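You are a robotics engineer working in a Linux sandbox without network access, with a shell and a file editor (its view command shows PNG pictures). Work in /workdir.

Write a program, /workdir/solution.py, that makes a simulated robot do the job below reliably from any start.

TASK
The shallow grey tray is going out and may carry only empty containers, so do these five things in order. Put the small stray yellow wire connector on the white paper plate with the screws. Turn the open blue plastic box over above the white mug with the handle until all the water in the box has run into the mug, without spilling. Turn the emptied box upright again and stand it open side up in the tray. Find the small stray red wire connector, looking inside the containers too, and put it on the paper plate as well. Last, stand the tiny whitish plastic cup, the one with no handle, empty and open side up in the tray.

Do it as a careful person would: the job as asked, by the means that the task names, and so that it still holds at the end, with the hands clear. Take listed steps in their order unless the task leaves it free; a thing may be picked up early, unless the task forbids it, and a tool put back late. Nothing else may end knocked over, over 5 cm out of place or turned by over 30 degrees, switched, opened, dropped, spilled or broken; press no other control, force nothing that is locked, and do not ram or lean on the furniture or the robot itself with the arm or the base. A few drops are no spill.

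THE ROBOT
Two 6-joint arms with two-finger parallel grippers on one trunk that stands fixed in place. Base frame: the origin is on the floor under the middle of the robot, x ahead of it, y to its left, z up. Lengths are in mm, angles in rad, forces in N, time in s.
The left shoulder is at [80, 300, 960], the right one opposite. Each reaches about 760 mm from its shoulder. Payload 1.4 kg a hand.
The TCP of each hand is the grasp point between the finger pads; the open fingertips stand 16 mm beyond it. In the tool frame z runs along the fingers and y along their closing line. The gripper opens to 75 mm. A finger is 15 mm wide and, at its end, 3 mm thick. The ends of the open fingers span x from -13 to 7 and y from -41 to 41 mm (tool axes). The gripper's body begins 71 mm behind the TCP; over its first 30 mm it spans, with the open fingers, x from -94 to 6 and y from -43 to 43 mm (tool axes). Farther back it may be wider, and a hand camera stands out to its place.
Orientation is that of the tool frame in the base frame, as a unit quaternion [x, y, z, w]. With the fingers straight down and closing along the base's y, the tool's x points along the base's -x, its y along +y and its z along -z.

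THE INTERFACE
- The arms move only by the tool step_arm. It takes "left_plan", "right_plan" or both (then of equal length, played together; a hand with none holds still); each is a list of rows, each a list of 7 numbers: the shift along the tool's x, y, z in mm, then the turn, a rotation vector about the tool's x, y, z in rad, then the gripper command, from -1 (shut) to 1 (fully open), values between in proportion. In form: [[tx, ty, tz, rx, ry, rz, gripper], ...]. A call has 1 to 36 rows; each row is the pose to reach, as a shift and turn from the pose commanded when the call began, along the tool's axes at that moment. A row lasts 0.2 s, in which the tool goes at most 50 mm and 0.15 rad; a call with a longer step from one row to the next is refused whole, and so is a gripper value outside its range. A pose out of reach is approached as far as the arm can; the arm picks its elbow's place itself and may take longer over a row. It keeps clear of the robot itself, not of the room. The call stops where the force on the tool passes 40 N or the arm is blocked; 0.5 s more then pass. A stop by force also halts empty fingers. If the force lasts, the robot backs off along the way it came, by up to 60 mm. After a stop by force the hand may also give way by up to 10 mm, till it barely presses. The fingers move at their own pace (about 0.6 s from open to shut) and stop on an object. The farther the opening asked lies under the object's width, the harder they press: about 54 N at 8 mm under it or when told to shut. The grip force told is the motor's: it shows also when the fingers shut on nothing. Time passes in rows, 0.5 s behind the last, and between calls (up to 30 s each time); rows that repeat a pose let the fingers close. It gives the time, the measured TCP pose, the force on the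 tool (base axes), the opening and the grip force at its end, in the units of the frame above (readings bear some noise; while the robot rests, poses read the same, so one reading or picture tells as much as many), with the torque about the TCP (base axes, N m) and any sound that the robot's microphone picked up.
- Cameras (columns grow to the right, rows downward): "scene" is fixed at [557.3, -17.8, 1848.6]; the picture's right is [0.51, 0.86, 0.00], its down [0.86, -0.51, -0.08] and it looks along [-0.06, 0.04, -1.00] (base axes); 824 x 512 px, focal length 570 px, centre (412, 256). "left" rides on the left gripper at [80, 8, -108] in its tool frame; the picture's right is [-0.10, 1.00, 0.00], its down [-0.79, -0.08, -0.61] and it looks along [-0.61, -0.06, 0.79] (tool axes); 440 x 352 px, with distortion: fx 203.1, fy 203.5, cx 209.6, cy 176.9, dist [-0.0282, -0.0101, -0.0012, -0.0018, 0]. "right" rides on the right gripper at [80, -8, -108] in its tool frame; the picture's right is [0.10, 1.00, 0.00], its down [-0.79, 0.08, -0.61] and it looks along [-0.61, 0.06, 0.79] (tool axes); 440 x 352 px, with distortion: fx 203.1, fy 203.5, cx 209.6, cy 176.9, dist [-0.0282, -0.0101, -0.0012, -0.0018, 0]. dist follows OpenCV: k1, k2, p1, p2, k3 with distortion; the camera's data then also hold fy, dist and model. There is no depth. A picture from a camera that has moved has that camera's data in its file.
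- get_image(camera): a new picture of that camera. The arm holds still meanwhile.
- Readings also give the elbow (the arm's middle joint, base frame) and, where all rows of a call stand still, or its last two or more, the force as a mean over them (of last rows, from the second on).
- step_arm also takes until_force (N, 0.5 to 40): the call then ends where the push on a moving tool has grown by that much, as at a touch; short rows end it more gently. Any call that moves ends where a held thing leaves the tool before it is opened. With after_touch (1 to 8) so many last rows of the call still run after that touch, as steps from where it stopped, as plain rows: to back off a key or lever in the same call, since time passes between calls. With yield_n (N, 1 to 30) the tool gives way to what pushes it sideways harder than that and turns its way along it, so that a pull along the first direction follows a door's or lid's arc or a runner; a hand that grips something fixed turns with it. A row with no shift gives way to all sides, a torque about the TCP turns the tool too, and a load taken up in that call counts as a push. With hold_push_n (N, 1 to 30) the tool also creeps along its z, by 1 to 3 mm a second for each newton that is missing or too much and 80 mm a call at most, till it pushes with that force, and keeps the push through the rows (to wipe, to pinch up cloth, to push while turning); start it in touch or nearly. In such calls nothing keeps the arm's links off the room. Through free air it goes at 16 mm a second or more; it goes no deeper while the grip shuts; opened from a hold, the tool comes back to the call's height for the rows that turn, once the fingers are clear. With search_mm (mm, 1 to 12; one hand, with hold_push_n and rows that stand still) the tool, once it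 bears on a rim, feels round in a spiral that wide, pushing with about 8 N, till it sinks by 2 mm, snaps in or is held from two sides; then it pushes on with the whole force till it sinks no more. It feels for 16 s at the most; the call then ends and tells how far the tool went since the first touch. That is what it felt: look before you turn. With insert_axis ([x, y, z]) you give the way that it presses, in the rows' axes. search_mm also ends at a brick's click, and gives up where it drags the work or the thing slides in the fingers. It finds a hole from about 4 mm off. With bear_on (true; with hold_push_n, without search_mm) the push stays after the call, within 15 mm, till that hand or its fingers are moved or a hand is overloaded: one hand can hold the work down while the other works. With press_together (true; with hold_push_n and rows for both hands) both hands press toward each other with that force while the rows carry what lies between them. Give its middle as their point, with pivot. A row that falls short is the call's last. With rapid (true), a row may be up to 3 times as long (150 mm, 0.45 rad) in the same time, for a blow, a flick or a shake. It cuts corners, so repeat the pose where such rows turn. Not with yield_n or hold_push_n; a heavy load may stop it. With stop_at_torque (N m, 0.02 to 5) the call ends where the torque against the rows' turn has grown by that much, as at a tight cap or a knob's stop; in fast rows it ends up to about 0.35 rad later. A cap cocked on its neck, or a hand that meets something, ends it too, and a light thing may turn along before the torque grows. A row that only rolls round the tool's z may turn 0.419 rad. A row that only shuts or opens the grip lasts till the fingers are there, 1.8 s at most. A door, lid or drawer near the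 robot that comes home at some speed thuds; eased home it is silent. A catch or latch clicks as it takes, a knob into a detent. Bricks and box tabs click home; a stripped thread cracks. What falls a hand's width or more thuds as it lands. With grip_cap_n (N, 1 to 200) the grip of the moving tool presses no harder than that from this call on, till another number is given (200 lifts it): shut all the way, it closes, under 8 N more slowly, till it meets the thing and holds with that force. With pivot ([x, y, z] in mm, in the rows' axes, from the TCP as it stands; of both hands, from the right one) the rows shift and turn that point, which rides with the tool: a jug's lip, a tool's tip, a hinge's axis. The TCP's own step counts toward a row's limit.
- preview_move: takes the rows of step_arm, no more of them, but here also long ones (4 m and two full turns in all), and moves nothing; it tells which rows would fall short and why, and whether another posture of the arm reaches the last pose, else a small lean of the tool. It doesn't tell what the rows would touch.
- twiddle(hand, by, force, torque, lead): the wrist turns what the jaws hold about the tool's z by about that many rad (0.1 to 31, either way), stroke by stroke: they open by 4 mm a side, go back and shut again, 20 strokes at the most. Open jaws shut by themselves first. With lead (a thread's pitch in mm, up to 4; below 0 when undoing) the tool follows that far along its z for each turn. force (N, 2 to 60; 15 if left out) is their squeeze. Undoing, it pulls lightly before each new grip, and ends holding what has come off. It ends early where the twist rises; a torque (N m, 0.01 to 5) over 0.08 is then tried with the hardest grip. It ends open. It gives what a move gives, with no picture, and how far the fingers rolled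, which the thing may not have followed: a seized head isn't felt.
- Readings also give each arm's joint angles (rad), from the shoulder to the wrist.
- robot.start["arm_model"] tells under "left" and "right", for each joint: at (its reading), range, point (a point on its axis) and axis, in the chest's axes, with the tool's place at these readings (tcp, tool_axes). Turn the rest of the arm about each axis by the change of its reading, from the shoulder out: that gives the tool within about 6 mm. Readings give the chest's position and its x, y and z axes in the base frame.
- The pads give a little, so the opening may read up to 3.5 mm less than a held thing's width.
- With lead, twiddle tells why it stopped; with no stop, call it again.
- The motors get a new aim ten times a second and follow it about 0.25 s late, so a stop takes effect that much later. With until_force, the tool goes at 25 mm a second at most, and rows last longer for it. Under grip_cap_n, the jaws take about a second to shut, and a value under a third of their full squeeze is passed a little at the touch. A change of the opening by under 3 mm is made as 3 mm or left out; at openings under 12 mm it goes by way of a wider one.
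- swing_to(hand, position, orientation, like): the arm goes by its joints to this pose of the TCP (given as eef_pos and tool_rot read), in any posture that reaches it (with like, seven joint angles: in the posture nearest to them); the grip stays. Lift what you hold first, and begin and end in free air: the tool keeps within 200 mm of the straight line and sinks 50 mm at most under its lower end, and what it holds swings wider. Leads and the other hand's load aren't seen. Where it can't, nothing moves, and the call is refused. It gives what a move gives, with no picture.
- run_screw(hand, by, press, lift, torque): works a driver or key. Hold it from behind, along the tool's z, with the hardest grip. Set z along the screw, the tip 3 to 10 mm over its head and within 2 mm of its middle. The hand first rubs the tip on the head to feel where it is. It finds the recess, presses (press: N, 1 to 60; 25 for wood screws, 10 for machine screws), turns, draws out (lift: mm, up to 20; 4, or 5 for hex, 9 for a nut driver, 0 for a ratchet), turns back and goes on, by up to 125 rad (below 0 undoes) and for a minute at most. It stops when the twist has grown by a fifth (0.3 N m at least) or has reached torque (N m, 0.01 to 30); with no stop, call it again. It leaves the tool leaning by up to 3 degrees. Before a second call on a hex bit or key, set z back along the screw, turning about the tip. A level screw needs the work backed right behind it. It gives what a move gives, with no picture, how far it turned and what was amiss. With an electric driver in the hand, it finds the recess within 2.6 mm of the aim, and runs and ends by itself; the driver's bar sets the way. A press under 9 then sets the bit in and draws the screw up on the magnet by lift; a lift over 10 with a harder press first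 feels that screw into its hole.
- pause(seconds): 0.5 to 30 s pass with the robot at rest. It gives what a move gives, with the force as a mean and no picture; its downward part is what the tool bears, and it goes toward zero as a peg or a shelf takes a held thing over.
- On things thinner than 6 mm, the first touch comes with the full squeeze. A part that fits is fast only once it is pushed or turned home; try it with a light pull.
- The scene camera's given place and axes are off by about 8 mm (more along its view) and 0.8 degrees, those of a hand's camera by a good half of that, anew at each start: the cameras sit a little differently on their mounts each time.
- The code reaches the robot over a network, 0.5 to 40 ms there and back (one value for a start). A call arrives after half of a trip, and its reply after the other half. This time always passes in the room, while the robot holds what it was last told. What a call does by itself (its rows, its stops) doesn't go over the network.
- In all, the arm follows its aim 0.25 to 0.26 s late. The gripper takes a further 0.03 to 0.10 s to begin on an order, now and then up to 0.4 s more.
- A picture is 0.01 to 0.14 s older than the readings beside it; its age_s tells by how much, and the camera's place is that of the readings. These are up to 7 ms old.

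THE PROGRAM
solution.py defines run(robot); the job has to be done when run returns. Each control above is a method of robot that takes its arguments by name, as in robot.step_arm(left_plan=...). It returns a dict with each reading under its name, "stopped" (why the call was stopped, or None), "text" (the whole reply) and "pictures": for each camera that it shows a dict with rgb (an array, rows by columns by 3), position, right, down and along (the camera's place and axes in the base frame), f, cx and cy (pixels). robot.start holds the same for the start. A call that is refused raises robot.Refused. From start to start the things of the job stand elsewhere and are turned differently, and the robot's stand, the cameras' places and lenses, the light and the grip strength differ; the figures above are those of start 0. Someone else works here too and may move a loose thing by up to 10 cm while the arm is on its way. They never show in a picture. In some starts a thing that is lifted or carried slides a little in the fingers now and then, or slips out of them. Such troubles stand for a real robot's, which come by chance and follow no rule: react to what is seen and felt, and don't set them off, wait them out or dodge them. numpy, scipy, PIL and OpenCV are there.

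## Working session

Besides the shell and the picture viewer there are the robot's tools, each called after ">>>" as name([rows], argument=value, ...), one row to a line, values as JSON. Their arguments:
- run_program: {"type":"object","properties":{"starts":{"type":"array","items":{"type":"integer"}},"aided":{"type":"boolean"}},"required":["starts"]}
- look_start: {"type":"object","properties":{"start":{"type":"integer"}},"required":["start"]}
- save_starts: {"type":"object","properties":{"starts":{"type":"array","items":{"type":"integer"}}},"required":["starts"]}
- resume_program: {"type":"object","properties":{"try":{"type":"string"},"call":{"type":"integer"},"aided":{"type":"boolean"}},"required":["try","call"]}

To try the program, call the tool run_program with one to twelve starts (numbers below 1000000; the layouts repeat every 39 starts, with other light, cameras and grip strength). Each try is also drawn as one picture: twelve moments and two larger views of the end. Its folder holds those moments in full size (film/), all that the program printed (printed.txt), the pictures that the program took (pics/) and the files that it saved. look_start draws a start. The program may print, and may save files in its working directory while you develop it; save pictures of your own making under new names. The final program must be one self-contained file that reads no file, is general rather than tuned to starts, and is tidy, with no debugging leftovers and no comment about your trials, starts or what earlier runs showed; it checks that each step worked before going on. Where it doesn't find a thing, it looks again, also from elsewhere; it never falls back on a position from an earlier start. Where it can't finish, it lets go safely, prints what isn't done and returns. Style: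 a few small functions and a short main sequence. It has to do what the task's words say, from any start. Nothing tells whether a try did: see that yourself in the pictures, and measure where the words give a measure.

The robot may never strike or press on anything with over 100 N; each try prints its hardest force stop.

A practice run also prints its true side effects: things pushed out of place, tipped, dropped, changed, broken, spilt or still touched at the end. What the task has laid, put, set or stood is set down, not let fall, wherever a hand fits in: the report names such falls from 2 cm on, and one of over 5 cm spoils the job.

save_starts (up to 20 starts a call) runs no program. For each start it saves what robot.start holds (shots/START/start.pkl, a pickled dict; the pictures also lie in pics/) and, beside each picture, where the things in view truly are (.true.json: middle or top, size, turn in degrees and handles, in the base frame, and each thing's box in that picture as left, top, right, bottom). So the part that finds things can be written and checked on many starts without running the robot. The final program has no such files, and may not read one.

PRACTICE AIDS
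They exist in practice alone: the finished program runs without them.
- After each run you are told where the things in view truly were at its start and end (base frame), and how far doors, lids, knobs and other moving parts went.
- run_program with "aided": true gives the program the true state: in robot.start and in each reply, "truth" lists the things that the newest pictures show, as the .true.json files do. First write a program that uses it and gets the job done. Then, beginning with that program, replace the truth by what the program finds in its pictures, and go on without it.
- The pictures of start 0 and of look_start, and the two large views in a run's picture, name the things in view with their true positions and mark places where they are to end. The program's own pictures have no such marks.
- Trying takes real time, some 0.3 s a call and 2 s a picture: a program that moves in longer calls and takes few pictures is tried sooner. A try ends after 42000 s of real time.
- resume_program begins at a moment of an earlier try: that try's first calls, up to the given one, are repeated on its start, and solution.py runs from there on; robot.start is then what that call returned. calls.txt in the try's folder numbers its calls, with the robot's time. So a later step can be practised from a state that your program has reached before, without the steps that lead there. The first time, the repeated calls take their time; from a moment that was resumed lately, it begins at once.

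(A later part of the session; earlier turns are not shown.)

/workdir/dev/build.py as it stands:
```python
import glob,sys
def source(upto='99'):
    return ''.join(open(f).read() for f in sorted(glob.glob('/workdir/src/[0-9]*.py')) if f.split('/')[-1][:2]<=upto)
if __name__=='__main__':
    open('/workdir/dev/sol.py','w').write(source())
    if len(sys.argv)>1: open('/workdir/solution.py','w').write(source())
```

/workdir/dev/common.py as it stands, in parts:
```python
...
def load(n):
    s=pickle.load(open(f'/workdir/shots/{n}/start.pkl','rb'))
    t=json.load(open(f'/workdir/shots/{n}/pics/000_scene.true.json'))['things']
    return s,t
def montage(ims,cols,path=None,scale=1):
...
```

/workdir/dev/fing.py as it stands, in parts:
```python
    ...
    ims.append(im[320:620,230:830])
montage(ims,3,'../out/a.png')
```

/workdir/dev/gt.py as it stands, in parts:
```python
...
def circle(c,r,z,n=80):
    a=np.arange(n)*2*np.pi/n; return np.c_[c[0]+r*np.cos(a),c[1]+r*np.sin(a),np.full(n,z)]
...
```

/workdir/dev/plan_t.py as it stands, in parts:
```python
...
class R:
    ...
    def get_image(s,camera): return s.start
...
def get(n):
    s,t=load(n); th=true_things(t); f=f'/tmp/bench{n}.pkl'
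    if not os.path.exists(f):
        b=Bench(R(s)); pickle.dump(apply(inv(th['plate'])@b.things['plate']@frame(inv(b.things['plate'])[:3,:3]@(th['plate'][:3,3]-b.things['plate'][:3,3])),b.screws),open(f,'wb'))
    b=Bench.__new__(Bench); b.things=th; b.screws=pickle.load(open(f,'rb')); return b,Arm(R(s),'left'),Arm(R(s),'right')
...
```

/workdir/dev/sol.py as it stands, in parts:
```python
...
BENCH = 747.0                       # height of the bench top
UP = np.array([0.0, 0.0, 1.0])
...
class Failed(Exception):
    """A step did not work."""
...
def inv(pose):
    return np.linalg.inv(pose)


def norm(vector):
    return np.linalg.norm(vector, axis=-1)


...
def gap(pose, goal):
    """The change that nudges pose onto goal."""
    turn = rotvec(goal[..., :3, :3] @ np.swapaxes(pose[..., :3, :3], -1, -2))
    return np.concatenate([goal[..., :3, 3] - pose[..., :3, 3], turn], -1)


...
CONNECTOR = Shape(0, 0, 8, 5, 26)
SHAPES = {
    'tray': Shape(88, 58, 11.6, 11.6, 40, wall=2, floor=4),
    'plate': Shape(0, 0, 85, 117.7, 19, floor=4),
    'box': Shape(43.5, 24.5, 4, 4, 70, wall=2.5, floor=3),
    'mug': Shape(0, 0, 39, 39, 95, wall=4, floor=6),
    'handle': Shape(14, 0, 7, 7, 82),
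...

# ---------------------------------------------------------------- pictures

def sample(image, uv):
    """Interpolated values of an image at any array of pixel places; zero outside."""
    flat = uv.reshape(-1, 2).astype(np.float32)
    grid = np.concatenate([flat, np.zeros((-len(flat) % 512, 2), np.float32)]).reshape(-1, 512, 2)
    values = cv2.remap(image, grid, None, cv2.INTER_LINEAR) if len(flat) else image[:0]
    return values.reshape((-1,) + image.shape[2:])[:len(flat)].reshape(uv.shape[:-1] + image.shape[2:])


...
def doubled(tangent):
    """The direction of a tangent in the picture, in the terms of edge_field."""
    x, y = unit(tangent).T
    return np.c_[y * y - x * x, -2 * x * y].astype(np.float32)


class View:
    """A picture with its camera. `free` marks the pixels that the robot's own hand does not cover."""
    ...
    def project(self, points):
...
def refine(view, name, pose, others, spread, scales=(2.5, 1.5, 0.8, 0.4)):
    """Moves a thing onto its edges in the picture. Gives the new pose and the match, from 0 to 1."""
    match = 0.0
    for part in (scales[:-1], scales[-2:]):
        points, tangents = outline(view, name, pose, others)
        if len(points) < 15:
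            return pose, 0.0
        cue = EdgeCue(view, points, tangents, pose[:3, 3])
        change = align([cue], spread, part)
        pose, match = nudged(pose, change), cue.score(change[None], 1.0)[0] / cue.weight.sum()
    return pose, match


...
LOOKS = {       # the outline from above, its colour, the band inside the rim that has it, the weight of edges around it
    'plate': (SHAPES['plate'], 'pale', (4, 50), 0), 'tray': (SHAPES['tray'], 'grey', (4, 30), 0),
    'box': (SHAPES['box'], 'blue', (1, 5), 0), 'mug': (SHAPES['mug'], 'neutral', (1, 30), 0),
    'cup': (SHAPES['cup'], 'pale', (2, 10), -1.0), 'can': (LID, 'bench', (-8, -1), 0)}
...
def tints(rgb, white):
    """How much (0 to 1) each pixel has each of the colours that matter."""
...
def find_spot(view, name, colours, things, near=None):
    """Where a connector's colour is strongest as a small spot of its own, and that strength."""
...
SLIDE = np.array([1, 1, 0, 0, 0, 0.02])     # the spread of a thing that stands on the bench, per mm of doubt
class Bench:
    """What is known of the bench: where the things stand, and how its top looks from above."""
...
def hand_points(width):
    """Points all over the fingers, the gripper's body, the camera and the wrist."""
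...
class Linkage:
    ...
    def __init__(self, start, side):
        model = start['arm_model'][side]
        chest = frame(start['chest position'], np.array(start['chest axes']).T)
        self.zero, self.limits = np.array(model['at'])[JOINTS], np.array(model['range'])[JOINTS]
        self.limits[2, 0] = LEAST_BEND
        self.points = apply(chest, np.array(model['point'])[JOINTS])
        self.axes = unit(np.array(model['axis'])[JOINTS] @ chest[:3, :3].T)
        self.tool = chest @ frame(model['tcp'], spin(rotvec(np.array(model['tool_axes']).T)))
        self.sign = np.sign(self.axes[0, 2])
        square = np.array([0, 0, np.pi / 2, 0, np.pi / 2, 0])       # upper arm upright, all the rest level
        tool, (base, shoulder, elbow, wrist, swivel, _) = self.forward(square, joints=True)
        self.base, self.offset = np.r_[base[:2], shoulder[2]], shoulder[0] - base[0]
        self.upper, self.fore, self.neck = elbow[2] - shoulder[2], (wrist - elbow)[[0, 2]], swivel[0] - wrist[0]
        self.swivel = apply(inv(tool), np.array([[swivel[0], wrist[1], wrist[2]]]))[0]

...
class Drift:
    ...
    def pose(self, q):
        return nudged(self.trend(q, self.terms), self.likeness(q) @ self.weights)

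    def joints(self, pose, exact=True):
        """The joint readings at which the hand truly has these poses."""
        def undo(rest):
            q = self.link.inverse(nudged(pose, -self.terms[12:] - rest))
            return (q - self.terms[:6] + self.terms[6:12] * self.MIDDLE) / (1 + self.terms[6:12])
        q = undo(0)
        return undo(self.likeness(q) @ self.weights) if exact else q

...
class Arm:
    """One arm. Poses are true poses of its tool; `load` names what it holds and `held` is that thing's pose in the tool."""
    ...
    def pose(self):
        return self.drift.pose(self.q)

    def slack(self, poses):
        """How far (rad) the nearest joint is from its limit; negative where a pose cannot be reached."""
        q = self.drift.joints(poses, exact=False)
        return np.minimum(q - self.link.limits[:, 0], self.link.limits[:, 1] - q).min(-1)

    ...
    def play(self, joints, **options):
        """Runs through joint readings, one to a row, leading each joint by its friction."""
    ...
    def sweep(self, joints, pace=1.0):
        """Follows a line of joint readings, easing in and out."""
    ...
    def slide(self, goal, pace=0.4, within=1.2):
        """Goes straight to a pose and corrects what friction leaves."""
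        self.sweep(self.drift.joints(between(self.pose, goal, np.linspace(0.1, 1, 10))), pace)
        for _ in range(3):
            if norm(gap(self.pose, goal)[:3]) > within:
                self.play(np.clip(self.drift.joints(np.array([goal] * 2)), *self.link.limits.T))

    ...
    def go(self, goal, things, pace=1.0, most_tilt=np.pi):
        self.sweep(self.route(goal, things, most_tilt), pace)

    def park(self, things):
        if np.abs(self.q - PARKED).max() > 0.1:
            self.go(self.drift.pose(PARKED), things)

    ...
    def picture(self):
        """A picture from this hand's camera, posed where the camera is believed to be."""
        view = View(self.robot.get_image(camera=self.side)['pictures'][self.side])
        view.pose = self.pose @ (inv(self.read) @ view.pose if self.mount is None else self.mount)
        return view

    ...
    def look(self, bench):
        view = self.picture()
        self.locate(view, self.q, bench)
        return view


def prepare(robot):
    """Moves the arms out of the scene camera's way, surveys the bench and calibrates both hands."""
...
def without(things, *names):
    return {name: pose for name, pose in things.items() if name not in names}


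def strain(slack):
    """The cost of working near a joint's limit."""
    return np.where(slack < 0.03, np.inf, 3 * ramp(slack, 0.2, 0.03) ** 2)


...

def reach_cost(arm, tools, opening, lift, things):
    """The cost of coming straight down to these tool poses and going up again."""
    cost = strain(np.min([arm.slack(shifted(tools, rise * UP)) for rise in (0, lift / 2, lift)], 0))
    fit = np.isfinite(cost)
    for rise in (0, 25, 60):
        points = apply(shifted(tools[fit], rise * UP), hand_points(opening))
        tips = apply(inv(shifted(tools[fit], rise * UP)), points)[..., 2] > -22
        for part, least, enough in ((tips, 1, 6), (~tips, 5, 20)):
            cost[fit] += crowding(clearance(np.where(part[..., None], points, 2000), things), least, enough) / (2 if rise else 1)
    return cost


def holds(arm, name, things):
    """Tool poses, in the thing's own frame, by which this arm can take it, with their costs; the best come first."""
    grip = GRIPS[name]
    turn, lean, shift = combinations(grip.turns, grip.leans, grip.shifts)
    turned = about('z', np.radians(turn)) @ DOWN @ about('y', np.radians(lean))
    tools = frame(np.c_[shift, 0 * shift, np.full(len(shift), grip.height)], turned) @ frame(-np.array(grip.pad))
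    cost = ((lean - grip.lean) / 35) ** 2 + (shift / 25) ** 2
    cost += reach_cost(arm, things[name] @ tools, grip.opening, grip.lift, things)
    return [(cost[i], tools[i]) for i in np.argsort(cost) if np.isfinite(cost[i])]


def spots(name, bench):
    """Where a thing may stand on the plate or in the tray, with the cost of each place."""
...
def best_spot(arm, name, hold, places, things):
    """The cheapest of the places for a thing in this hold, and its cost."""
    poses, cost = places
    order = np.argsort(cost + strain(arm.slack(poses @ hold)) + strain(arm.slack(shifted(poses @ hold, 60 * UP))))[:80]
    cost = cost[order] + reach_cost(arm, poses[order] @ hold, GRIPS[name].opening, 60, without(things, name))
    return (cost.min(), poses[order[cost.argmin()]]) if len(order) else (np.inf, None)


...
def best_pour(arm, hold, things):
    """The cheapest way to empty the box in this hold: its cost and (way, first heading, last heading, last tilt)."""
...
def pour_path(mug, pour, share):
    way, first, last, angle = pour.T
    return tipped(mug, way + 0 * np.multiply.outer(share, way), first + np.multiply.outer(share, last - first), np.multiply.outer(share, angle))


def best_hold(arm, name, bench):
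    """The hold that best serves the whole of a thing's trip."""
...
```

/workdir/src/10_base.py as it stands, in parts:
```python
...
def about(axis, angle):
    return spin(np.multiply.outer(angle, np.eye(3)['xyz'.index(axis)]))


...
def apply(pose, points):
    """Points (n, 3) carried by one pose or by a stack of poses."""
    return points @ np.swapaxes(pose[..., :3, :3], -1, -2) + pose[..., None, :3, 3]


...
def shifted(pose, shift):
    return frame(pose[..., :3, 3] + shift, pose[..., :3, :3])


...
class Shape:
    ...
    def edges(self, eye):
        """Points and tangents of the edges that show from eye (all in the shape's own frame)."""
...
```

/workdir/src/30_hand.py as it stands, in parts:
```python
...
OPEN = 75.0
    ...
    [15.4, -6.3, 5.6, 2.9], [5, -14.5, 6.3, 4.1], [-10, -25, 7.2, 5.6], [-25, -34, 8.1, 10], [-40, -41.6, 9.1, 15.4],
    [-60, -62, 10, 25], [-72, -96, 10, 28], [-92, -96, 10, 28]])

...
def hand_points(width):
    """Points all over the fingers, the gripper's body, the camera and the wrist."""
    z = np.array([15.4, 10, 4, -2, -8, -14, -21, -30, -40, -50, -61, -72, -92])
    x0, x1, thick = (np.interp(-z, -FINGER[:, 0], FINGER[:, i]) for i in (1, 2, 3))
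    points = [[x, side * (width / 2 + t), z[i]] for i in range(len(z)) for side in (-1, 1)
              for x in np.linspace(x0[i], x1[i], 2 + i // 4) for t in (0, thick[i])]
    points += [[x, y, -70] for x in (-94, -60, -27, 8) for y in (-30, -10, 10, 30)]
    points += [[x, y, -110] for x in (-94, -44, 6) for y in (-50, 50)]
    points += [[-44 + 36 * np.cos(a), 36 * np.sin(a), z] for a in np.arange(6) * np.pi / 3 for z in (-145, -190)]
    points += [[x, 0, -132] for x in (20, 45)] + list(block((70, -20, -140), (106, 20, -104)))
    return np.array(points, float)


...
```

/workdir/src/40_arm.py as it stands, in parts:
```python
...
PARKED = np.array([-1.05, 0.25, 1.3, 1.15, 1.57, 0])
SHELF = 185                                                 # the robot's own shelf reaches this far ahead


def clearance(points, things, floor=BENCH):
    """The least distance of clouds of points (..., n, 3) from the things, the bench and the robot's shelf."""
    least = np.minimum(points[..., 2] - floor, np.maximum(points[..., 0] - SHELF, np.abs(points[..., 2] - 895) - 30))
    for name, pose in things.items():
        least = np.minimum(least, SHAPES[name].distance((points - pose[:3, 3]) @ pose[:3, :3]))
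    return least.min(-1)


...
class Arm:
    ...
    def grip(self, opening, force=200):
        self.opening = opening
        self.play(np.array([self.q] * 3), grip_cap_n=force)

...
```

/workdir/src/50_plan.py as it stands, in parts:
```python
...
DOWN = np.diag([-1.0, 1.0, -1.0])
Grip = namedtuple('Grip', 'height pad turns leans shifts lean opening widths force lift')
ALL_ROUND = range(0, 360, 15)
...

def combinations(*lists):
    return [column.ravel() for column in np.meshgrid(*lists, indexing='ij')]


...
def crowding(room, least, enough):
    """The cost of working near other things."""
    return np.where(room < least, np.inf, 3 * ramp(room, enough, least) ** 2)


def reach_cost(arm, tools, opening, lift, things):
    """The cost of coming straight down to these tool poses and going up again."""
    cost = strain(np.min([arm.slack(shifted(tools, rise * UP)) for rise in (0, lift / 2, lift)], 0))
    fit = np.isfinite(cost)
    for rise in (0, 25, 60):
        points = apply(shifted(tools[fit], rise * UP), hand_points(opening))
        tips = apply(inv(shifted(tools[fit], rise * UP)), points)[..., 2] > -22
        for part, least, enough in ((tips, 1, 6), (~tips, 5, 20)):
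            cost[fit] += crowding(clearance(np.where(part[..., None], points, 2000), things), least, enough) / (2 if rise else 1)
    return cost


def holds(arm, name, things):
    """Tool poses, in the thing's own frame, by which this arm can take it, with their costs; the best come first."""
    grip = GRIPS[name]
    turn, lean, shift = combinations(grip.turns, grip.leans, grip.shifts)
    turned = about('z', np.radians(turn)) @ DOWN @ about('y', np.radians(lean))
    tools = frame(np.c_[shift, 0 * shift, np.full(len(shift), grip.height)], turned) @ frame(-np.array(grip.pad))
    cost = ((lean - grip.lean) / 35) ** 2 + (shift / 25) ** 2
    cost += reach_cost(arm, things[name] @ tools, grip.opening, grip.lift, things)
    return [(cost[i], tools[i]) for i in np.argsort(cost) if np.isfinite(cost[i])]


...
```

```bash
cd /workdir/dev; cat > t.py <<'E'
from truth import *; from common import *
import pickle,kin
np.set_printoptions(precision=1,suppress=True,linewidth=220)
S=pickle.load(open('scene_poses.pkl','rb')); X=np.arange(130,215,3.); Z=np.arange(840,981,10.); T=np.zeros((len(Z),len(X))); ims=[]
for n in range(39):
    s,t=load(n); v=View(s['pictures']['scene']); v.pose=S[n]; c=np.array(s['chest position'])
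    P=np.stack(np.meshgrid(X,Z,np.arange(-170,170,10.)),-1)[...,[0,2,1]]+c*[1,1,0]; uv=v.project(P); d=doubled((v.project(P+[0,1,0])-uv).reshape(-1,2)).reshape(uv.shape)
    T+=np.maximum((sample(v.edges(.8),uv)*d).sum(-1),0).mean(-1)/39
print(X)
for z,r in zip(Z,T): print(z,(r*100).round().astype(int))
L=pickle.load(open('../runs/007_start0/log.pkl','rb')); ims=[]
for k,a,r in L:
    if k=='pic' and a=='scene': v=View(r['pictures']['scene']); break
s,t=load(2); v2=View(s['pictures']['scene']); v2.pose=S[2]
def show(v,M,sc=4,w=110):
    c=v.project(apply(M,np.array([[0,0,-80.]])))[0].astype(int); im=cv2.resize(v.rgb,None,fx=sc,fy=sc,interpolation=cv2.INTER_CUBIC); im=(255*(im/255)**.6).astype(np.uint8)
    for u in (v.project(apply(M,hand_points(75)))+.5)*sc: cv2.circle(im,(int(u[0]),int(u[1])),1,(0,255,0),-1)
    im=cv2.copyMakeBorder(im,*[w*sc]*4,0); return im[(c[1]+w-80)*sc:(c[1]+w+80)*sc,(c[0]+w-80)*sc:(c[0]+w+80)*sc]
for n,h in((1,'left'),(6,'left'),(9,'left')):
    s,t=load(n); v2=View(s['pictures']['scene']); v2.pose=S[n]; ims.append(show(v2,kin.pose(s,h)))
montage(ims,3,'../out/a.png')
E
python3 t.py
```

```text
[130. 133. 136. 139. 142. 145. 148. 151. 154. 157. 160. 163. 166. 169. 172. 175. 178. 181. 184. 187. 190. 193. 196. 199. 202. 205. 208. 211. 214.]
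840.0 [ 3  3  3  3  3  2  3  5 10 14 22  8 11 21 15 11 11 14 12 10  8  4  4  4  4  4  4  4  4]
850.0 [ 3  3  3  3  3  3  2  2  3 10 28 16  7 16 18 11 10  8 13 11  9 10  7  4  4  4  4  4  4]
860.0 [ 3  3  3  3  3  3  2  2  2  2 13 35  9 10 18 13  9  9  7 11 11  7  9  9  6  4  4  4  4]
870.0 [ 3  3  3  3  3  3  3  3  2  2  4 22 23 13 15 15  9  9  8  6  9 11  8  7  9  8  6  4  4]
880.0 [ 2  3  3  3  3  3  3  3  3  3  3 12 21 13 17 18 12  7  8  6  5  8 11  8  6  7  8  7  5]
890.0 [ 2  3  3  3  3  3  3  3  3  3  3  8 17 15 12 17 17 11  8  8  6  4  6 10 10  6  5  7  8]
900.0 [ 2  2  3  3  3  3  3  3  3  3  3  7 10 16 12 14 15 15  9  9  9  5  4  5  9 10  7  4  5]
910.0 [ 2  2  2  3  3  3  3  3  3  3  4  7  7 13 13 12 14 13 12  7  9  9  6  4  4  8 10  8  4]
920.0 [ 2  2  3  2  3  3  3  3  3  3  4  6  5  9 13 12 14 13 11  9  8  8  9  6  4  4  7  9  8]
930.0 [ 2  2  2  3  3  3  3  3  3  3  4  6  5  6 11 13 12 13 13  9  8  8  8  7  6  5  4  6  8]
940.0 [ 2  2  2  3  3  3  3  3  3  3  4  5  5  5  9 12 12 12 12 11  7  6  8 10  6  6  5  4  6]
950.0 [ 2  2  2  2  3  3  3  3  3  3  4  5  5  4  7 10 12 12 10 13  9  6  5  8 11  6  5  5  5]
960.0 [ 2  2  2  2  3  3  3  3  3  3  4  4  5  4  5  8 11 12 11 10 12  8  5  4  8 11  6  5  5]
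970.0 [ 2  2  2  2  2  3  3  3  3  3  4  4  5  4  4  7 10 11 12  9 10 11  6  5  4  8  9  6  5]
980.0 [ 2  2  2  2  2  2  3  3  3  3  4  3  5  4  3  5  8 10 12 11  9 10  9  5  5  4  8  8  6]
```

View /workdir/out/a.png

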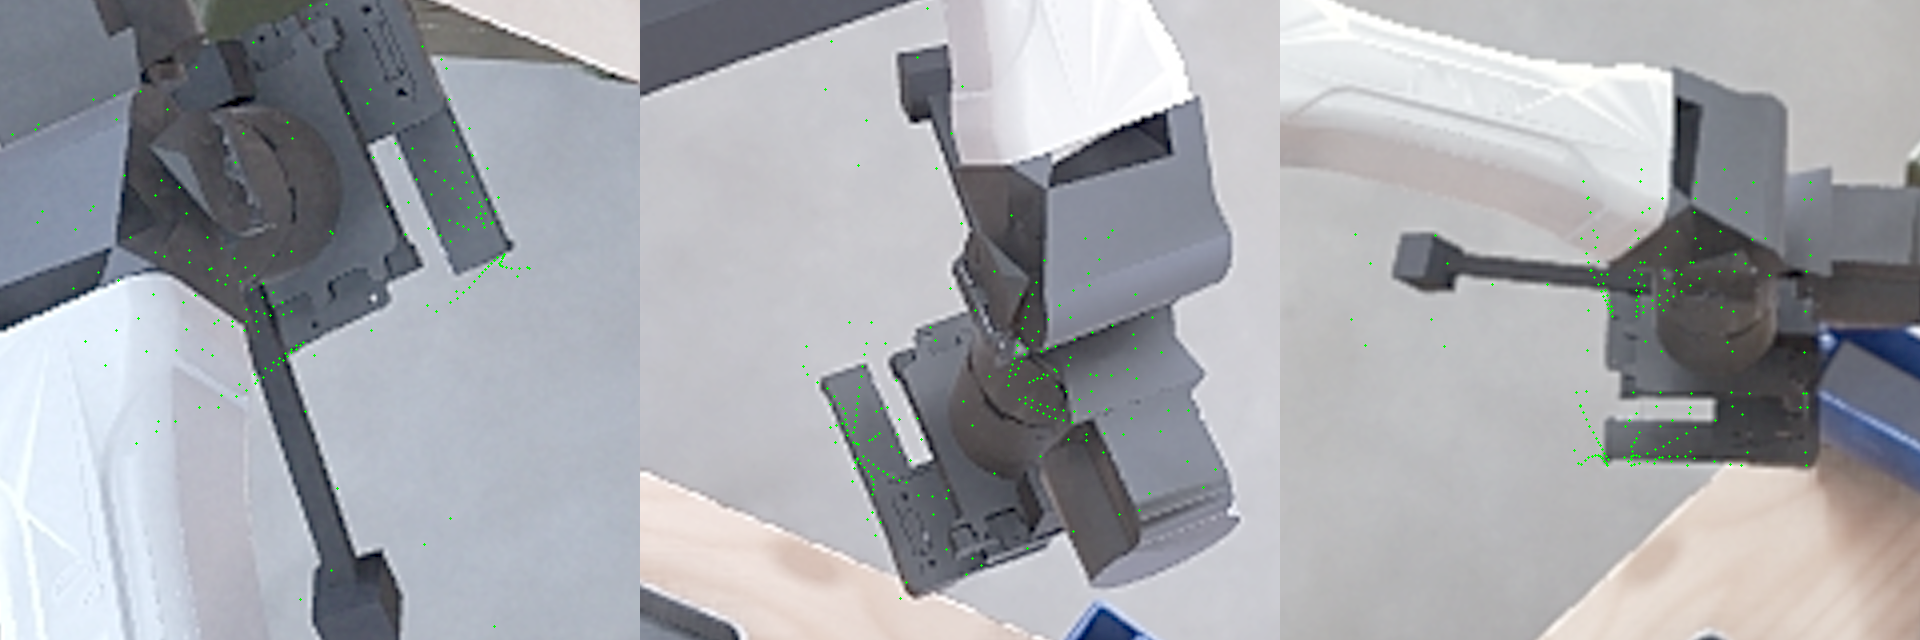

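```bash
cd /workdir; python3 - <<'E'
s=open('src/30_hand.py').read()
s=s.replace("[-60, -62, 10, 25], [-72, -96, 10, 28], [-92, -96, 10, 28]])","[-58, -58, 10, 25], [-62, -90, 10, 26], [-72, -94, 10, 26], [-92, -94, 10, 15]])")
s=s.replace("-40, -50, -61, -72, -92])","-40, -49, -58, -62, -72, -92])")
open('src/30_hand.py','w').write(s)
s=open('src/40_arm.py').read()
s=s.replace("SHELF = 185                                                 # the robot's own shelf reaches this far ahead\n","")
s=s.replace('''def clearance(points, things, floor=BENCH):
    """The least distance of clouds of points (..., n, 3) from the things, the bench and the robot's shelf."""
    least = np.minimum(points[..., 2] - floor, np.maximum(points[..., 0] - SHELF, np.abs(points[..., 2] - 895) - 30))
''','''def clearance(points, things):
    """The least distance of clouds of points (..., n, 3) from the things, the bench and the robot's chest."""
    x, y, z = np.moveaxis(points, -1, 0)
    least = np.minimum.reduce([z - BENCH, np.maximum(x - 168, z - 865), np.hypot(x - 60, np.abs(y) - 300) - 70])
''')
open('src/40_arm.py','w').write(s)
s=open('src/50_plan.py').read()
a=s.index("Grip = named"); b=s.index("def combinations")
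s=s[:a]+'''Grip = namedtuple('Grip', 'height pad turns leans rolls shifts lean opening widths force lift')
ALL_ROUND = range(0, 360, 15)
PINCH = Grip(18, (-2, 0, 7), ALL_ROUND, range(-36, 1, 6), (0,), (0,), -20, 26, (7, 25), 15, 70)
GRIPS = {
    'yellow': PINCH, 'red': PINCH,
    'cup': Grip(31, (-6, 0, -1), ALL_ROUND, range(-36, 9, 6), (-11, 0, 11), (0,), -15, 69, (44, 60), 5, 70),
    'box': Grip(45, (-4, 0, 0), (0, 180), range(-50, 51, 10), (0,), (-15, 0, 15), -20, OPEN, (50, 62), 200, 115),
}


'''+s[b:]
s=s.replace('''    turn, lean, shift = combinations(grip.turns, grip.leans, grip.shifts)
    turned = about('z', np.radians(turn)) @ DOWN @ about('y', np.radians(lean))
''','''    turn, lean, roll, shift = combinations(grip.turns, grip.leans, grip.rolls, grip.shifts)
    turned = about('z', np.radians(turn)) @ DOWN @ about('x', np.radians(roll)) @ about('y', np.radians(lean))
''').replace("cost = ((lean - grip.lean) / 35) ** 2 + (shift / 25) ** 2","cost = ((lean - grip.lean) / 35) ** 2 + (roll / 15) ** 2 + (shift / 25) ** 2")
a=s.index("    for rise in (0, 25, 60):"); b=s.index("def holds")
s=s[:a]+'''    points = hand_points(opening)
    for part, least, enough in ((points[:, 2] > -22, 1, 6), (points[:, 2] < -22, 5, 20)):
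        room = [clearance(apply(shifted(tools[fit], rise * UP), points[part]), things) for rise in (0, 25, 60)]
        cost[fit] += crowding(np.min(room, 0), least, enough)
    return cost


'''+s[b:]
open('src/50_plan.py','w').write(s)
E
cd dev; python3 build.py; sed -i "s/return 'turn %4.0f lean %3.0f'%(.*/return 'turn %4.0f lean %3.0f roll %3.0f'%(np.degrees(np.arctan2(-h[0,1],h[1,1])),np.degrees(np.arcsin(h[2,0])),np.degrees(np.arcsin(h[2,1])))/" plan_t.py; time python3 plan_t.py 0 3 4 5 13 14 16 19 21 25 28 33 34
```

```text
 0 | y 0.2(0.0) lean -36 roll   0 | b 3.1(0.1) lean -50 roll   0 pour 0.4 [-40 250 250 125] | r 1.8(1.3) lean -24 roll   0 | c 0.3(0.0) lean   0 roll   0 2s
 3 | y 0.1(0.0) lean -30 roll   0 | b 3.2(0.1) lean -50 roll   0 pour 0.8 [220  70  70 115] | r 1.1(1.0) lean -18 roll   0 | c 0.3(0.0) lean   0 roll   0 2s
 4 | y 0.0(0.0) lean -24 roll   0 | b 2.9(0.1) lean -50 roll   0 pour 0.4 [ 25  70  70 125] | r 1.0(0.9) lean -18 roll   0 | c 1.9(0.0) lean  -6 roll -11 2s
 5 | y 0.8(0.6) lean -36 roll   0 | b 3.2(0.1) lean -50 roll   0 pour 0.8 [220  70  70 115] | r 2.4(1.2) lean -30 roll   0 | c 1.5(0.1) lean   0 roll -11 2s
13 | y 0.0(0.0) lean -24 roll   0 | b 4.1(0.1) lean -50 roll   0 pour 0.8 [140 250 250 115] | r 0.9(0.8) lean -18 roll   0 | c 1.9(0.0) lean  -6 roll -11 2s
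14 | y 0.1(0.0) lean -30 roll   0 | b 6.8(0.1) lean -40 roll   0 pour 4.4 [-55 270 250 105] | r 1.2(0.7) lean -24 roll   0 | c 0.3(0.0) lean   0 roll   0 2s
16 | y 0.0(0.0) lean -24 roll   0 | b 3.4(0.1) lean -50 roll   0 pour 0.8 [220  70  70 115] | r 0.8(0.7) lean -18 roll   0 | c 1.9(0.0) lean  -6 roll -11 2s
19 | y 0.0(0.0) lean -24 roll   0 | b 3.2(0.1) lean -50 roll   0 pour 0.8 [ 40  70  70 115] | r 1.1(0.6) lean -24 roll   0 | c 0.4(0.0) lean   6 roll   0 2s
21 | y 0.0(0.0) lean -24 roll   0 | b 3.0(0.1) lean -50 roll   0 pour 0.6 [205  50  70 125] | r 0.2(0.1) lean -18 roll   0 | c 1.9(0.0) lean  -6 roll -11 1s
25 | y 0.0(0.0) lean -18 roll   0 | b 3.9(0.1) lean -50 roll   0 pour 0.5 [155 260 240 125] | r 0.5(0.0) lean -24 roll   0 | c 1.9(0.0) lean  -6 roll -11 1s
28 | y 0.0(0.0) lean -18 roll   0 | b 3.2(0.1) lean -50 roll   0 pour 0.8 [220  60  60 115] | r 0.5(0.0) lean -24 roll   0 | c 1.9(0.0) lean  -6 roll -11 1s
33 | y 1.5(1.3) lean -36 roll   0 | b 4.0(0.1) lean -50 roll   0 pour 1.6 [-55 260 260 115] | r 4.1(1.8) lean -36 roll   0 | c 0.8(0.7) lean -30 roll   0 2s
34 | y 0.0(0.0) lean -24 roll   0 | b 4.8(0.1) lean  30 roll   0 pour 1.0 [ 40  70  90 115] | r 0.8(0.7) lean -18 roll   0 | c 1.9(0.0) lean  -6 roll -11 2s
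real	0m23.197s
user	0m22.843s
sys	0m0.504s
```

```bash
cd /workdir; python3 - <<'E'
s=open('src/50_plan.py').read()
a=s.index("def reach_cost"); b=s.index("def holds")
s=s[:a]+'''def reach_cost(arm, name, tools, lift, things):
    """The cost of coming straight down to these tool poses, opened for a thing, and of going up again."""
    cost = strain(np.min([arm.slack(shifted(tools, rise * UP)) for rise in (0, lift / 2, lift)], 0))
    fit, points = np.isfinite(cost), hand_points(GRIPS[name].opening)
    tips, body, others = points[:, 2] > -22, points[:, 2] < -69, without(things, name)
    for part, near, least, enough in ((tips, others, 1, 6), (~tips & ~body, others, 4, 16), (body, things, 6, 20)):
        room = [clearance(apply(shifted(tools[fit], rise * UP), points[part]), near) for rise in (0, 25, 60)]
        cost[fit] += crowding(np.min(room, 0), least, enough)
    return cost


'''+s[b:]
s=s.replace("reach_cost(arm, things[name] @ tools, grip.opening, grip.lift, things)","reach_cost(arm, name, things[name] @ tools, grip.lift, things)").replace("reach_cost(arm, poses[order] @ hold, GRIPS[name].opening, 60, without(things, name))","reach_cost(arm, name, poses[order] @ hold, 60, without(things, name))")
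open('src/50_plan.py','w').write(s)
s=open('src/20_vision.py').read()
s=s.replace('''    match = 0.0
    for part in''','''    match, spread = 0.0, np.array(spread) * [1, 1, 1, 1, 1, SHAPES[name].a > 0 or spread[3] > 0]
    for part in''')
open('src/20_vision.py','w').write(s)
s=open('src/27_find.py').read()
s+='''
    def sight(self, view, name):
        """Corrects a thing's pose from a hand picture."""
        if name in LOOKS:
            self.things[name], match = refine(view, name, self.things[name], self.things, 3 * SLIDE)
        else:
            match, self.things[name] = find_spot(view, name, tints(view.rgb, self.white), self.things, self.things[name][:3, 3])
        return match
'''
open('src/27_find.py','w').write(s)
E
cat > src/60_steps.py <<'E'


# ---------------------------------------------------------------- the steps

def pick(arm, bench, name):
    grip, hold = GRIPS[name], best_hold(arm, name, bench)[1]
    if hold is None:
        raise Failed(f'no way to take the {name}')
    arm.opening = grip.opening
    arm.go(shifted(bench.things[name] @ hold, grip.lift * UP), bench.things)
    for height in (SHAPES[name].height - grip.height + 26, 0):
        bench.sight(arm.look(bench), name)
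        arm.slide(shifted(bench.things[name] @ hold, height * UP))
    arm.look(bench)
    arm.grip(0, grip.force)
    if not grip.widths[0] < arm.width < grip.widths[1]:
        raise Failed(f'missed the {name}')
    arm.load, arm.held = name, inv(arm.pose) @ bench.things.pop(name)
    arm.held[1, 3] = inv(hold)[1, 3]
    arm.slide(shifted(arm.pose, grip.lift * UP), within=10)
    arm.look(bench)


def put(arm, bench):
    name, hold = arm.load, inv(arm.held)
    base = 'plate' if SHAPES[name] is CONNECTOR else 'tray'
    spot = best_spot(arm, name, hold, spots(name, bench), bench.things)[1]
    spot = inv(bench.things[base]) @ spot
    arm.go(shifted(bench.things[base] @ spot @ hold, 60 * UP), bench.things)
    bench.sight(arm.look(bench), base)
    arm.slide(shifted(bench.things[base] @ spot @ hold, 1.5 * UP))
    arm.look(bench)
    arm.grip(GRIPS[name].opening)
    bench.things[name], arm.load = bench.things[base] @ spot, None
    arm.slide(shifted(arm.pose, 60 * UP), within=10)
    bench.sight(arm.look(bench), name)


def pour(arm, bench):
    hold = inv(arm.held)
    plan = best_pour(arm, hold, bench.things)[1]
    path = pour_path(bench.things['mug'], plan, np.linspace(0, 1, 25)) @ hold
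    arm.go(path[0], bench.things, 0.4, 0.25)
    arm.look(bench)
    for first in range(0, 25, 4):
        arm.sweep(arm.drift.joints(path[first:first + 5]), 0.25)
        arm.picture()
        arm.robot.get_image(camera='scene')
    arm.play(np.array([arm.q] * 10))
    arm.picture()
    arm.sweep(arm.drift.joints(path[::-1]), 0.8)
    arm.look(bench)


def run(robot):
    bench, left, right = prepare(robot)
    for arm, name in ((right, 'yellow'), (left, 'box'), (right, 'red'), (right, 'cup')):
        (left if arm is right else right).park(bench.things)
        pick(arm, bench, name)
        if name == 'box':
            pour(arm, bench)
        put(arm, bench)
    right.park(bench.things)
E
cat > dev/harness.py <<'E'
import pickle,time,traceback,functools,re
import numpy as np
import sol
from truth import true_things
np.set_printoptions(precision=1,suppress=True,linewidth=200)
LOG=[]; STATE={}
class Tap:
    def __init__(s,robot): s._r=robot; s.start=robot.start; s.Refused=robot.Refused; LOG.append(('start',{},robot.start))
    def __getattr__(s,k):
        f=getattr(s._r,k)
        def call(**kw):
            r=f(**kw); LOG.append((k,kw,r)); STATE['n']=STATE.get('n',0)+1
            if 'time' in r: STATE['t']=r['time']
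            if 'truth' in r: STATE['truth']=r['truth']
            odd=[l for l in r['text'].split('\n') if not re.match(r'(time|left|right|chest|taken)[_ :]?',l) or 'reach' in l]
            if odd or r.get('stopped'): say('  !',r.get('stopped'),odd)
            return r
        return call
def say(*a): print('%d %.0f'%(STATE.get('n',0),STATE.get('t',0)),*a)
def mark(kind,**kw): LOG.append(('mark',kind,kw))
def wrap(owner,name,after):
    f=getattr(owner,name)
    @functools.wraps(f)
    def g(*a,**k):
        r=f(*a,**k); after(r,*a,**k); return r
    setattr(owner,name,g)
def install():
    import hooks; hooks.install(sol,wrap,say,mark,STATE,LOG)
def run(robot,main=None):
    t0=time.time(); LOG.clear(); STATE.clear()
    if not getattr(sol,'_hooked',0): install(); sol._hooked=1
    try: (main or sol.run)(Tap(robot))
    except Exception: traceback.print_exc(limit=-4)
    say('real %.0f'%(time.time()-t0)); pickle.dump(LOG,open('log.pkl','wb'))
E
cat > dev/hooks.py <<'E'
import numpy as np,copy
def install(S,wrap,say,mark,STATE,LOG):
    old=S.Arm.locate
    def locate(arm,view,q,bench):
        T=arm.drift.pose(q); ev=old(arm,view,q,bench); e=S.gap(T,arm.drift.pose(q))
        say(' look',arm.side[0],round(ev),e[:3],'%.1f'%np.degrees(S.norm(e[3:])),'w',arm.width)
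        mark('look',side=arm.side,tool=arm.drift.pose(q),cam=view.pose.copy(),rgb=view.rgb,things=dict(bench.things),load=arm.load,held=arm.held,width=arm.width,q=q,ev=ev,n=STATE.get('n'),truth=STATE.get('truth'),white=bench.white)
        return ev
    S.Arm.locate=locate
    old2=S.Bench.sight
    def sight(b,view,name,*a,**k):
        p=b.things.get(name); m=old2(b,view,name,*a,**k); e=S.gap(p,b.things[name]); say('  sight',name,m and '%.2f'%m,e[:2],'%.1f'%np.degrees(e[5])); return m
    S.Bench.sight=sight
    wrap(S.Arm,'slide',lambda r,arm,goal,*a,**k: say(' slide',S.gap(goal,arm.pose)[:3],LOG[-1][2][arm.side+'_ft_force']))
    wrap(S.Arm,'grip',lambda r,arm,*a,**k: say(' grip',a,arm.width,LOG[-1][2][arm.side+'_gripper_force']))
    wrap(S,'best_hold',lambda r,arm,name,*a,**k: say('HOLD',name,arm.side,'%.1f'%r[0],None if r[1] is None else np.degrees([np.arctan2(-r[1][0,1],r[1][1,1]),np.arcsin(r[1][2,0]),np.arcsin(r[1][2,1])])))
E
cd dev; python3 build.py; cat > ../solution.py <<'E'
import sys; sys.path.insert(0,'/workdir/dev')
from harness import run
E
python3 plan_t.py 0 3
```

```text
 0 | y 0.2(0.0) lean -36 roll   0 | b 1.6(0.1) lean -50 roll   0 pour 0.4 [-40 250 250 125] | r 1.8(1.3) lean -24 roll   0 | c 0.3(0.0) lean   0 roll   0 2s
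 3 | y 0.1(0.0) lean -30 roll   0 | b 1.7(0.1) lean -50 roll   0 pour 0.8 [220  70  70 115] | r 1.1(1.0) lean -18 roll   0 | c 0.3(0.0) lean   0 roll   0 2s
```

>>> run_program(starts=[0], aided=true)

```text
start 0: the program ran to its end; ended at 207 s after 128 calls; force stops 0; side effects: none; picture: runs/008_start0/film.png
truly, at the start (base frame, mm): wire connector middle [460.0, 7.0, 764.0], turned 135.0 degrees; paper plate middle [645.0, -157.0, 757.0], turned 135.0 degrees; single outlet box middle [535.0, 207.0, 782.0], turned -79.0 degrees; mug middle [587.0, 77.0, 795.0], turned 140.0 degrees; fixings tray middle [460.0, 7.0, 767.0], turned 135.0 degrees; wire connector middle [334.0, -196.0, 764.0], turned 135.0 degrees; small cup middle [334.0, -196.0, 763.0], turned 135.0 degrees; drink can middle [428.0, -199.0, 808.0], turned 150.0 degrees; cleated plank top middle [487.0, -254.0, 719.0], turned 135.0 degrees; wooden stake middle [535.0, -396.0, 755.0], turned 141.0 degrees; wooden stake middle [440.0, -478.0, 755.0], turned 138.0 degrees; work glove middle [191.0, -235.0, 754.0]; wood screw middle [594.0, -180.0, 756.0], turned 135.0 degrees; wood screw middle [614.0, -152.0, 756.0], turned 125.0 degrees; wood screw middle [639.0, -199.0, 756.0], turned 150.0 degrees; wood screw middle [659.0, -171.0, 756.0], turned 140.0 degrees
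truly, at the end (base frame, mm): wire connector middle [634.0, -94.0, 765.0], turned 150.0 degrees; paper plate middle [645.0, -157.0, 757.0], turned 135.0 degrees; single outlet box middle [430.0, 59.0, 786.0], turned -49.0 degrees; mug middle [587.0, 77.0, 795.0], turned 140.0 degrees; fixings tray middle [451.0, 17.0, 767.0], turned 133.0 degrees; wire connector middle [594.0, -157.0, 765.0], turned 45.0 degrees; small cup middle [472.0, -21.0, 767.0], turned -77.0 degrees; wooden stake middle [440.0, -478.0, 755.0], turned 138.0 degrees; work glove middle [23.0, -464.0, 754.0]
sight box 0.58 [ 0.4 -0.2] -0.5
40 63  slide [ 0.8  0.6 -0.1] [3.6, -0.9, 0.2]
41 63  look l 144 [-0.2 -1.9 -0.5] 0.3 w 75.0
41 63   sight box 0.57 [1.5 0.1] -0.4
43 67  slide [-0.2 -0.2  0.7] [-0.9, -0.9, 2.8]
44 67  look l 124 [0.6 0.1 0.8] 0.7 w 75.0
45 69  grip (0, 200) 56.4 53.7
47 72  slide [ 1.6 -0.3  2.9] [1.2, -0.4, -2.4]
48 72  look l 117 [-0.4 -0.9 -0.6] 0.2 w 56.4
50 78  look l 52 [-1.9  1.2 -6.6] 0.5 w 56.4
75 114  look l 37 [ 0.9 -0.6 -0.2] 0.2 w 56.4
77 117  look l 68 [ 1.3 -2.3 -0.5] 0.7 w 56.4
77 117   sight tray 0.56 [-0.   0.3] -0.1
81 122  slide [5.3 2.2 6.3] [-0.7, 2.6, 14.4]
82 122  look l 70 [ 1.4 -0.9  1.4] 0.8 w 56.4
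83 124  grip (75.0,) 75.0 0.1
85 127  slide [-0.5 -0.7  0.8] [-0.9, 3.3, -1.9]
86 127  look l 88 [ 3.7 -3.6 -1.4] 0.6 w 75.0
86 127   sight box 0.46 [10.6 14.6] -1.7
87 133 HOLD red right 2.0 [ 75. -30.   0.]
89 139  look r 210 [0.6 1.3 0.8] 0.2 w 26.4
89 139   sight red 0.77 [-2. -6.] 0.0
90 142  slide [-0.4  0.2 -0.8] [-0.7, 1.1, 1.3]
91 142  look r 121 [-1.1  0.7  0.7] 0.3 w 26.4
91 142   sight red 0.75 [0. 4.] 0.0
93 145  slide [0.5 0.3 0.4] [-0.8, -0.4, 4.0]
94 145  look r 82 [-0.7 -0.9  0.7] 0.3 w 26.4
95 148  grip (0, 15) 13.3 10.3
96 150  slide [ 0.6 -0.2  2.4] [0.6, 0.3, -1.7]
97 150  look r 197 [0.  0.3 0.1] 0.1 w 13.3
99 155  look r 239 [ 0.7 -0.7  0.3] 0.3 w 13.3
99 155   sight plate 0.54 [-0.4  1.1] 0.0
103 161  slide [ 0.2  0.8 -0.2] [-2.7, -1.1, 0.9]
104 161  look r 157 [-0.5 -1.1  1.5] 0.7 w 13.3
105 163  grip (26,) 26.4 0.0
106 165  slide [-1.8 -1.5 -7.6] [1.6, 0.2, -1.0]
107 165  look r 236 [-0.   0.7 -0.3] 0.2 w 26.4
107 165   sight red 0.74 [-5.4 -0.4] 90.0
107 165 HOLD cup right 0.4 [135.   6.   0.]
109 172  look r 222 [0.7 3.7 1.4] 0.4 w 68.8
109 172   sight cup 0.53 [-0.3 -1.1] 0.0
110 175  slide [-0.1  0.2  0.4] [-1.7, 0.8, 1.1]
111 175  look r 208 [ 0.   0.8 -0.4] 0.5 w 68.8
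111 175   sight cup 0.54 [0.7 0.1] 0.0
113 178  slide [ 0.   0.4 -0.1] [-0.3, 1.1, 2.3]
114 178  look r 166 [ 0.5 -0.3  0.5] 0.2 w 68.8
115 181  grip (0, 5) 53.3 3.4
116 183  slide [0.3 0.3 1.7] [-0.5, -0.2, -2.4]
117 183  look r 207 [-0.1 -0.   0.1] 0.1 w 53.3
120 192  look r 185 [ 2.2  0.1 -2.4] 0.6 w 53.3
120 192   sight tray 0.41 [-0.6  1.2] -1.3
123 197  slide [ 1.  -0.4 -0.2] [4.0, 2.2, 1.2]
124 197  look r 120 [-0.5  0.5 -0.9] 0.3 w 53.3
125 199  grip (69,) 69.4 0.1
126 201  slide [-0.6 -0.1 -3.2] [6.4, 3.0, -2.2]
127 201  look r 226 [ 0.1 -0.2 -0.6] 0.1 w 69.4
127 201   sight cup 0.71 [0.4 0.7] 0.0
128 208 real 626
```

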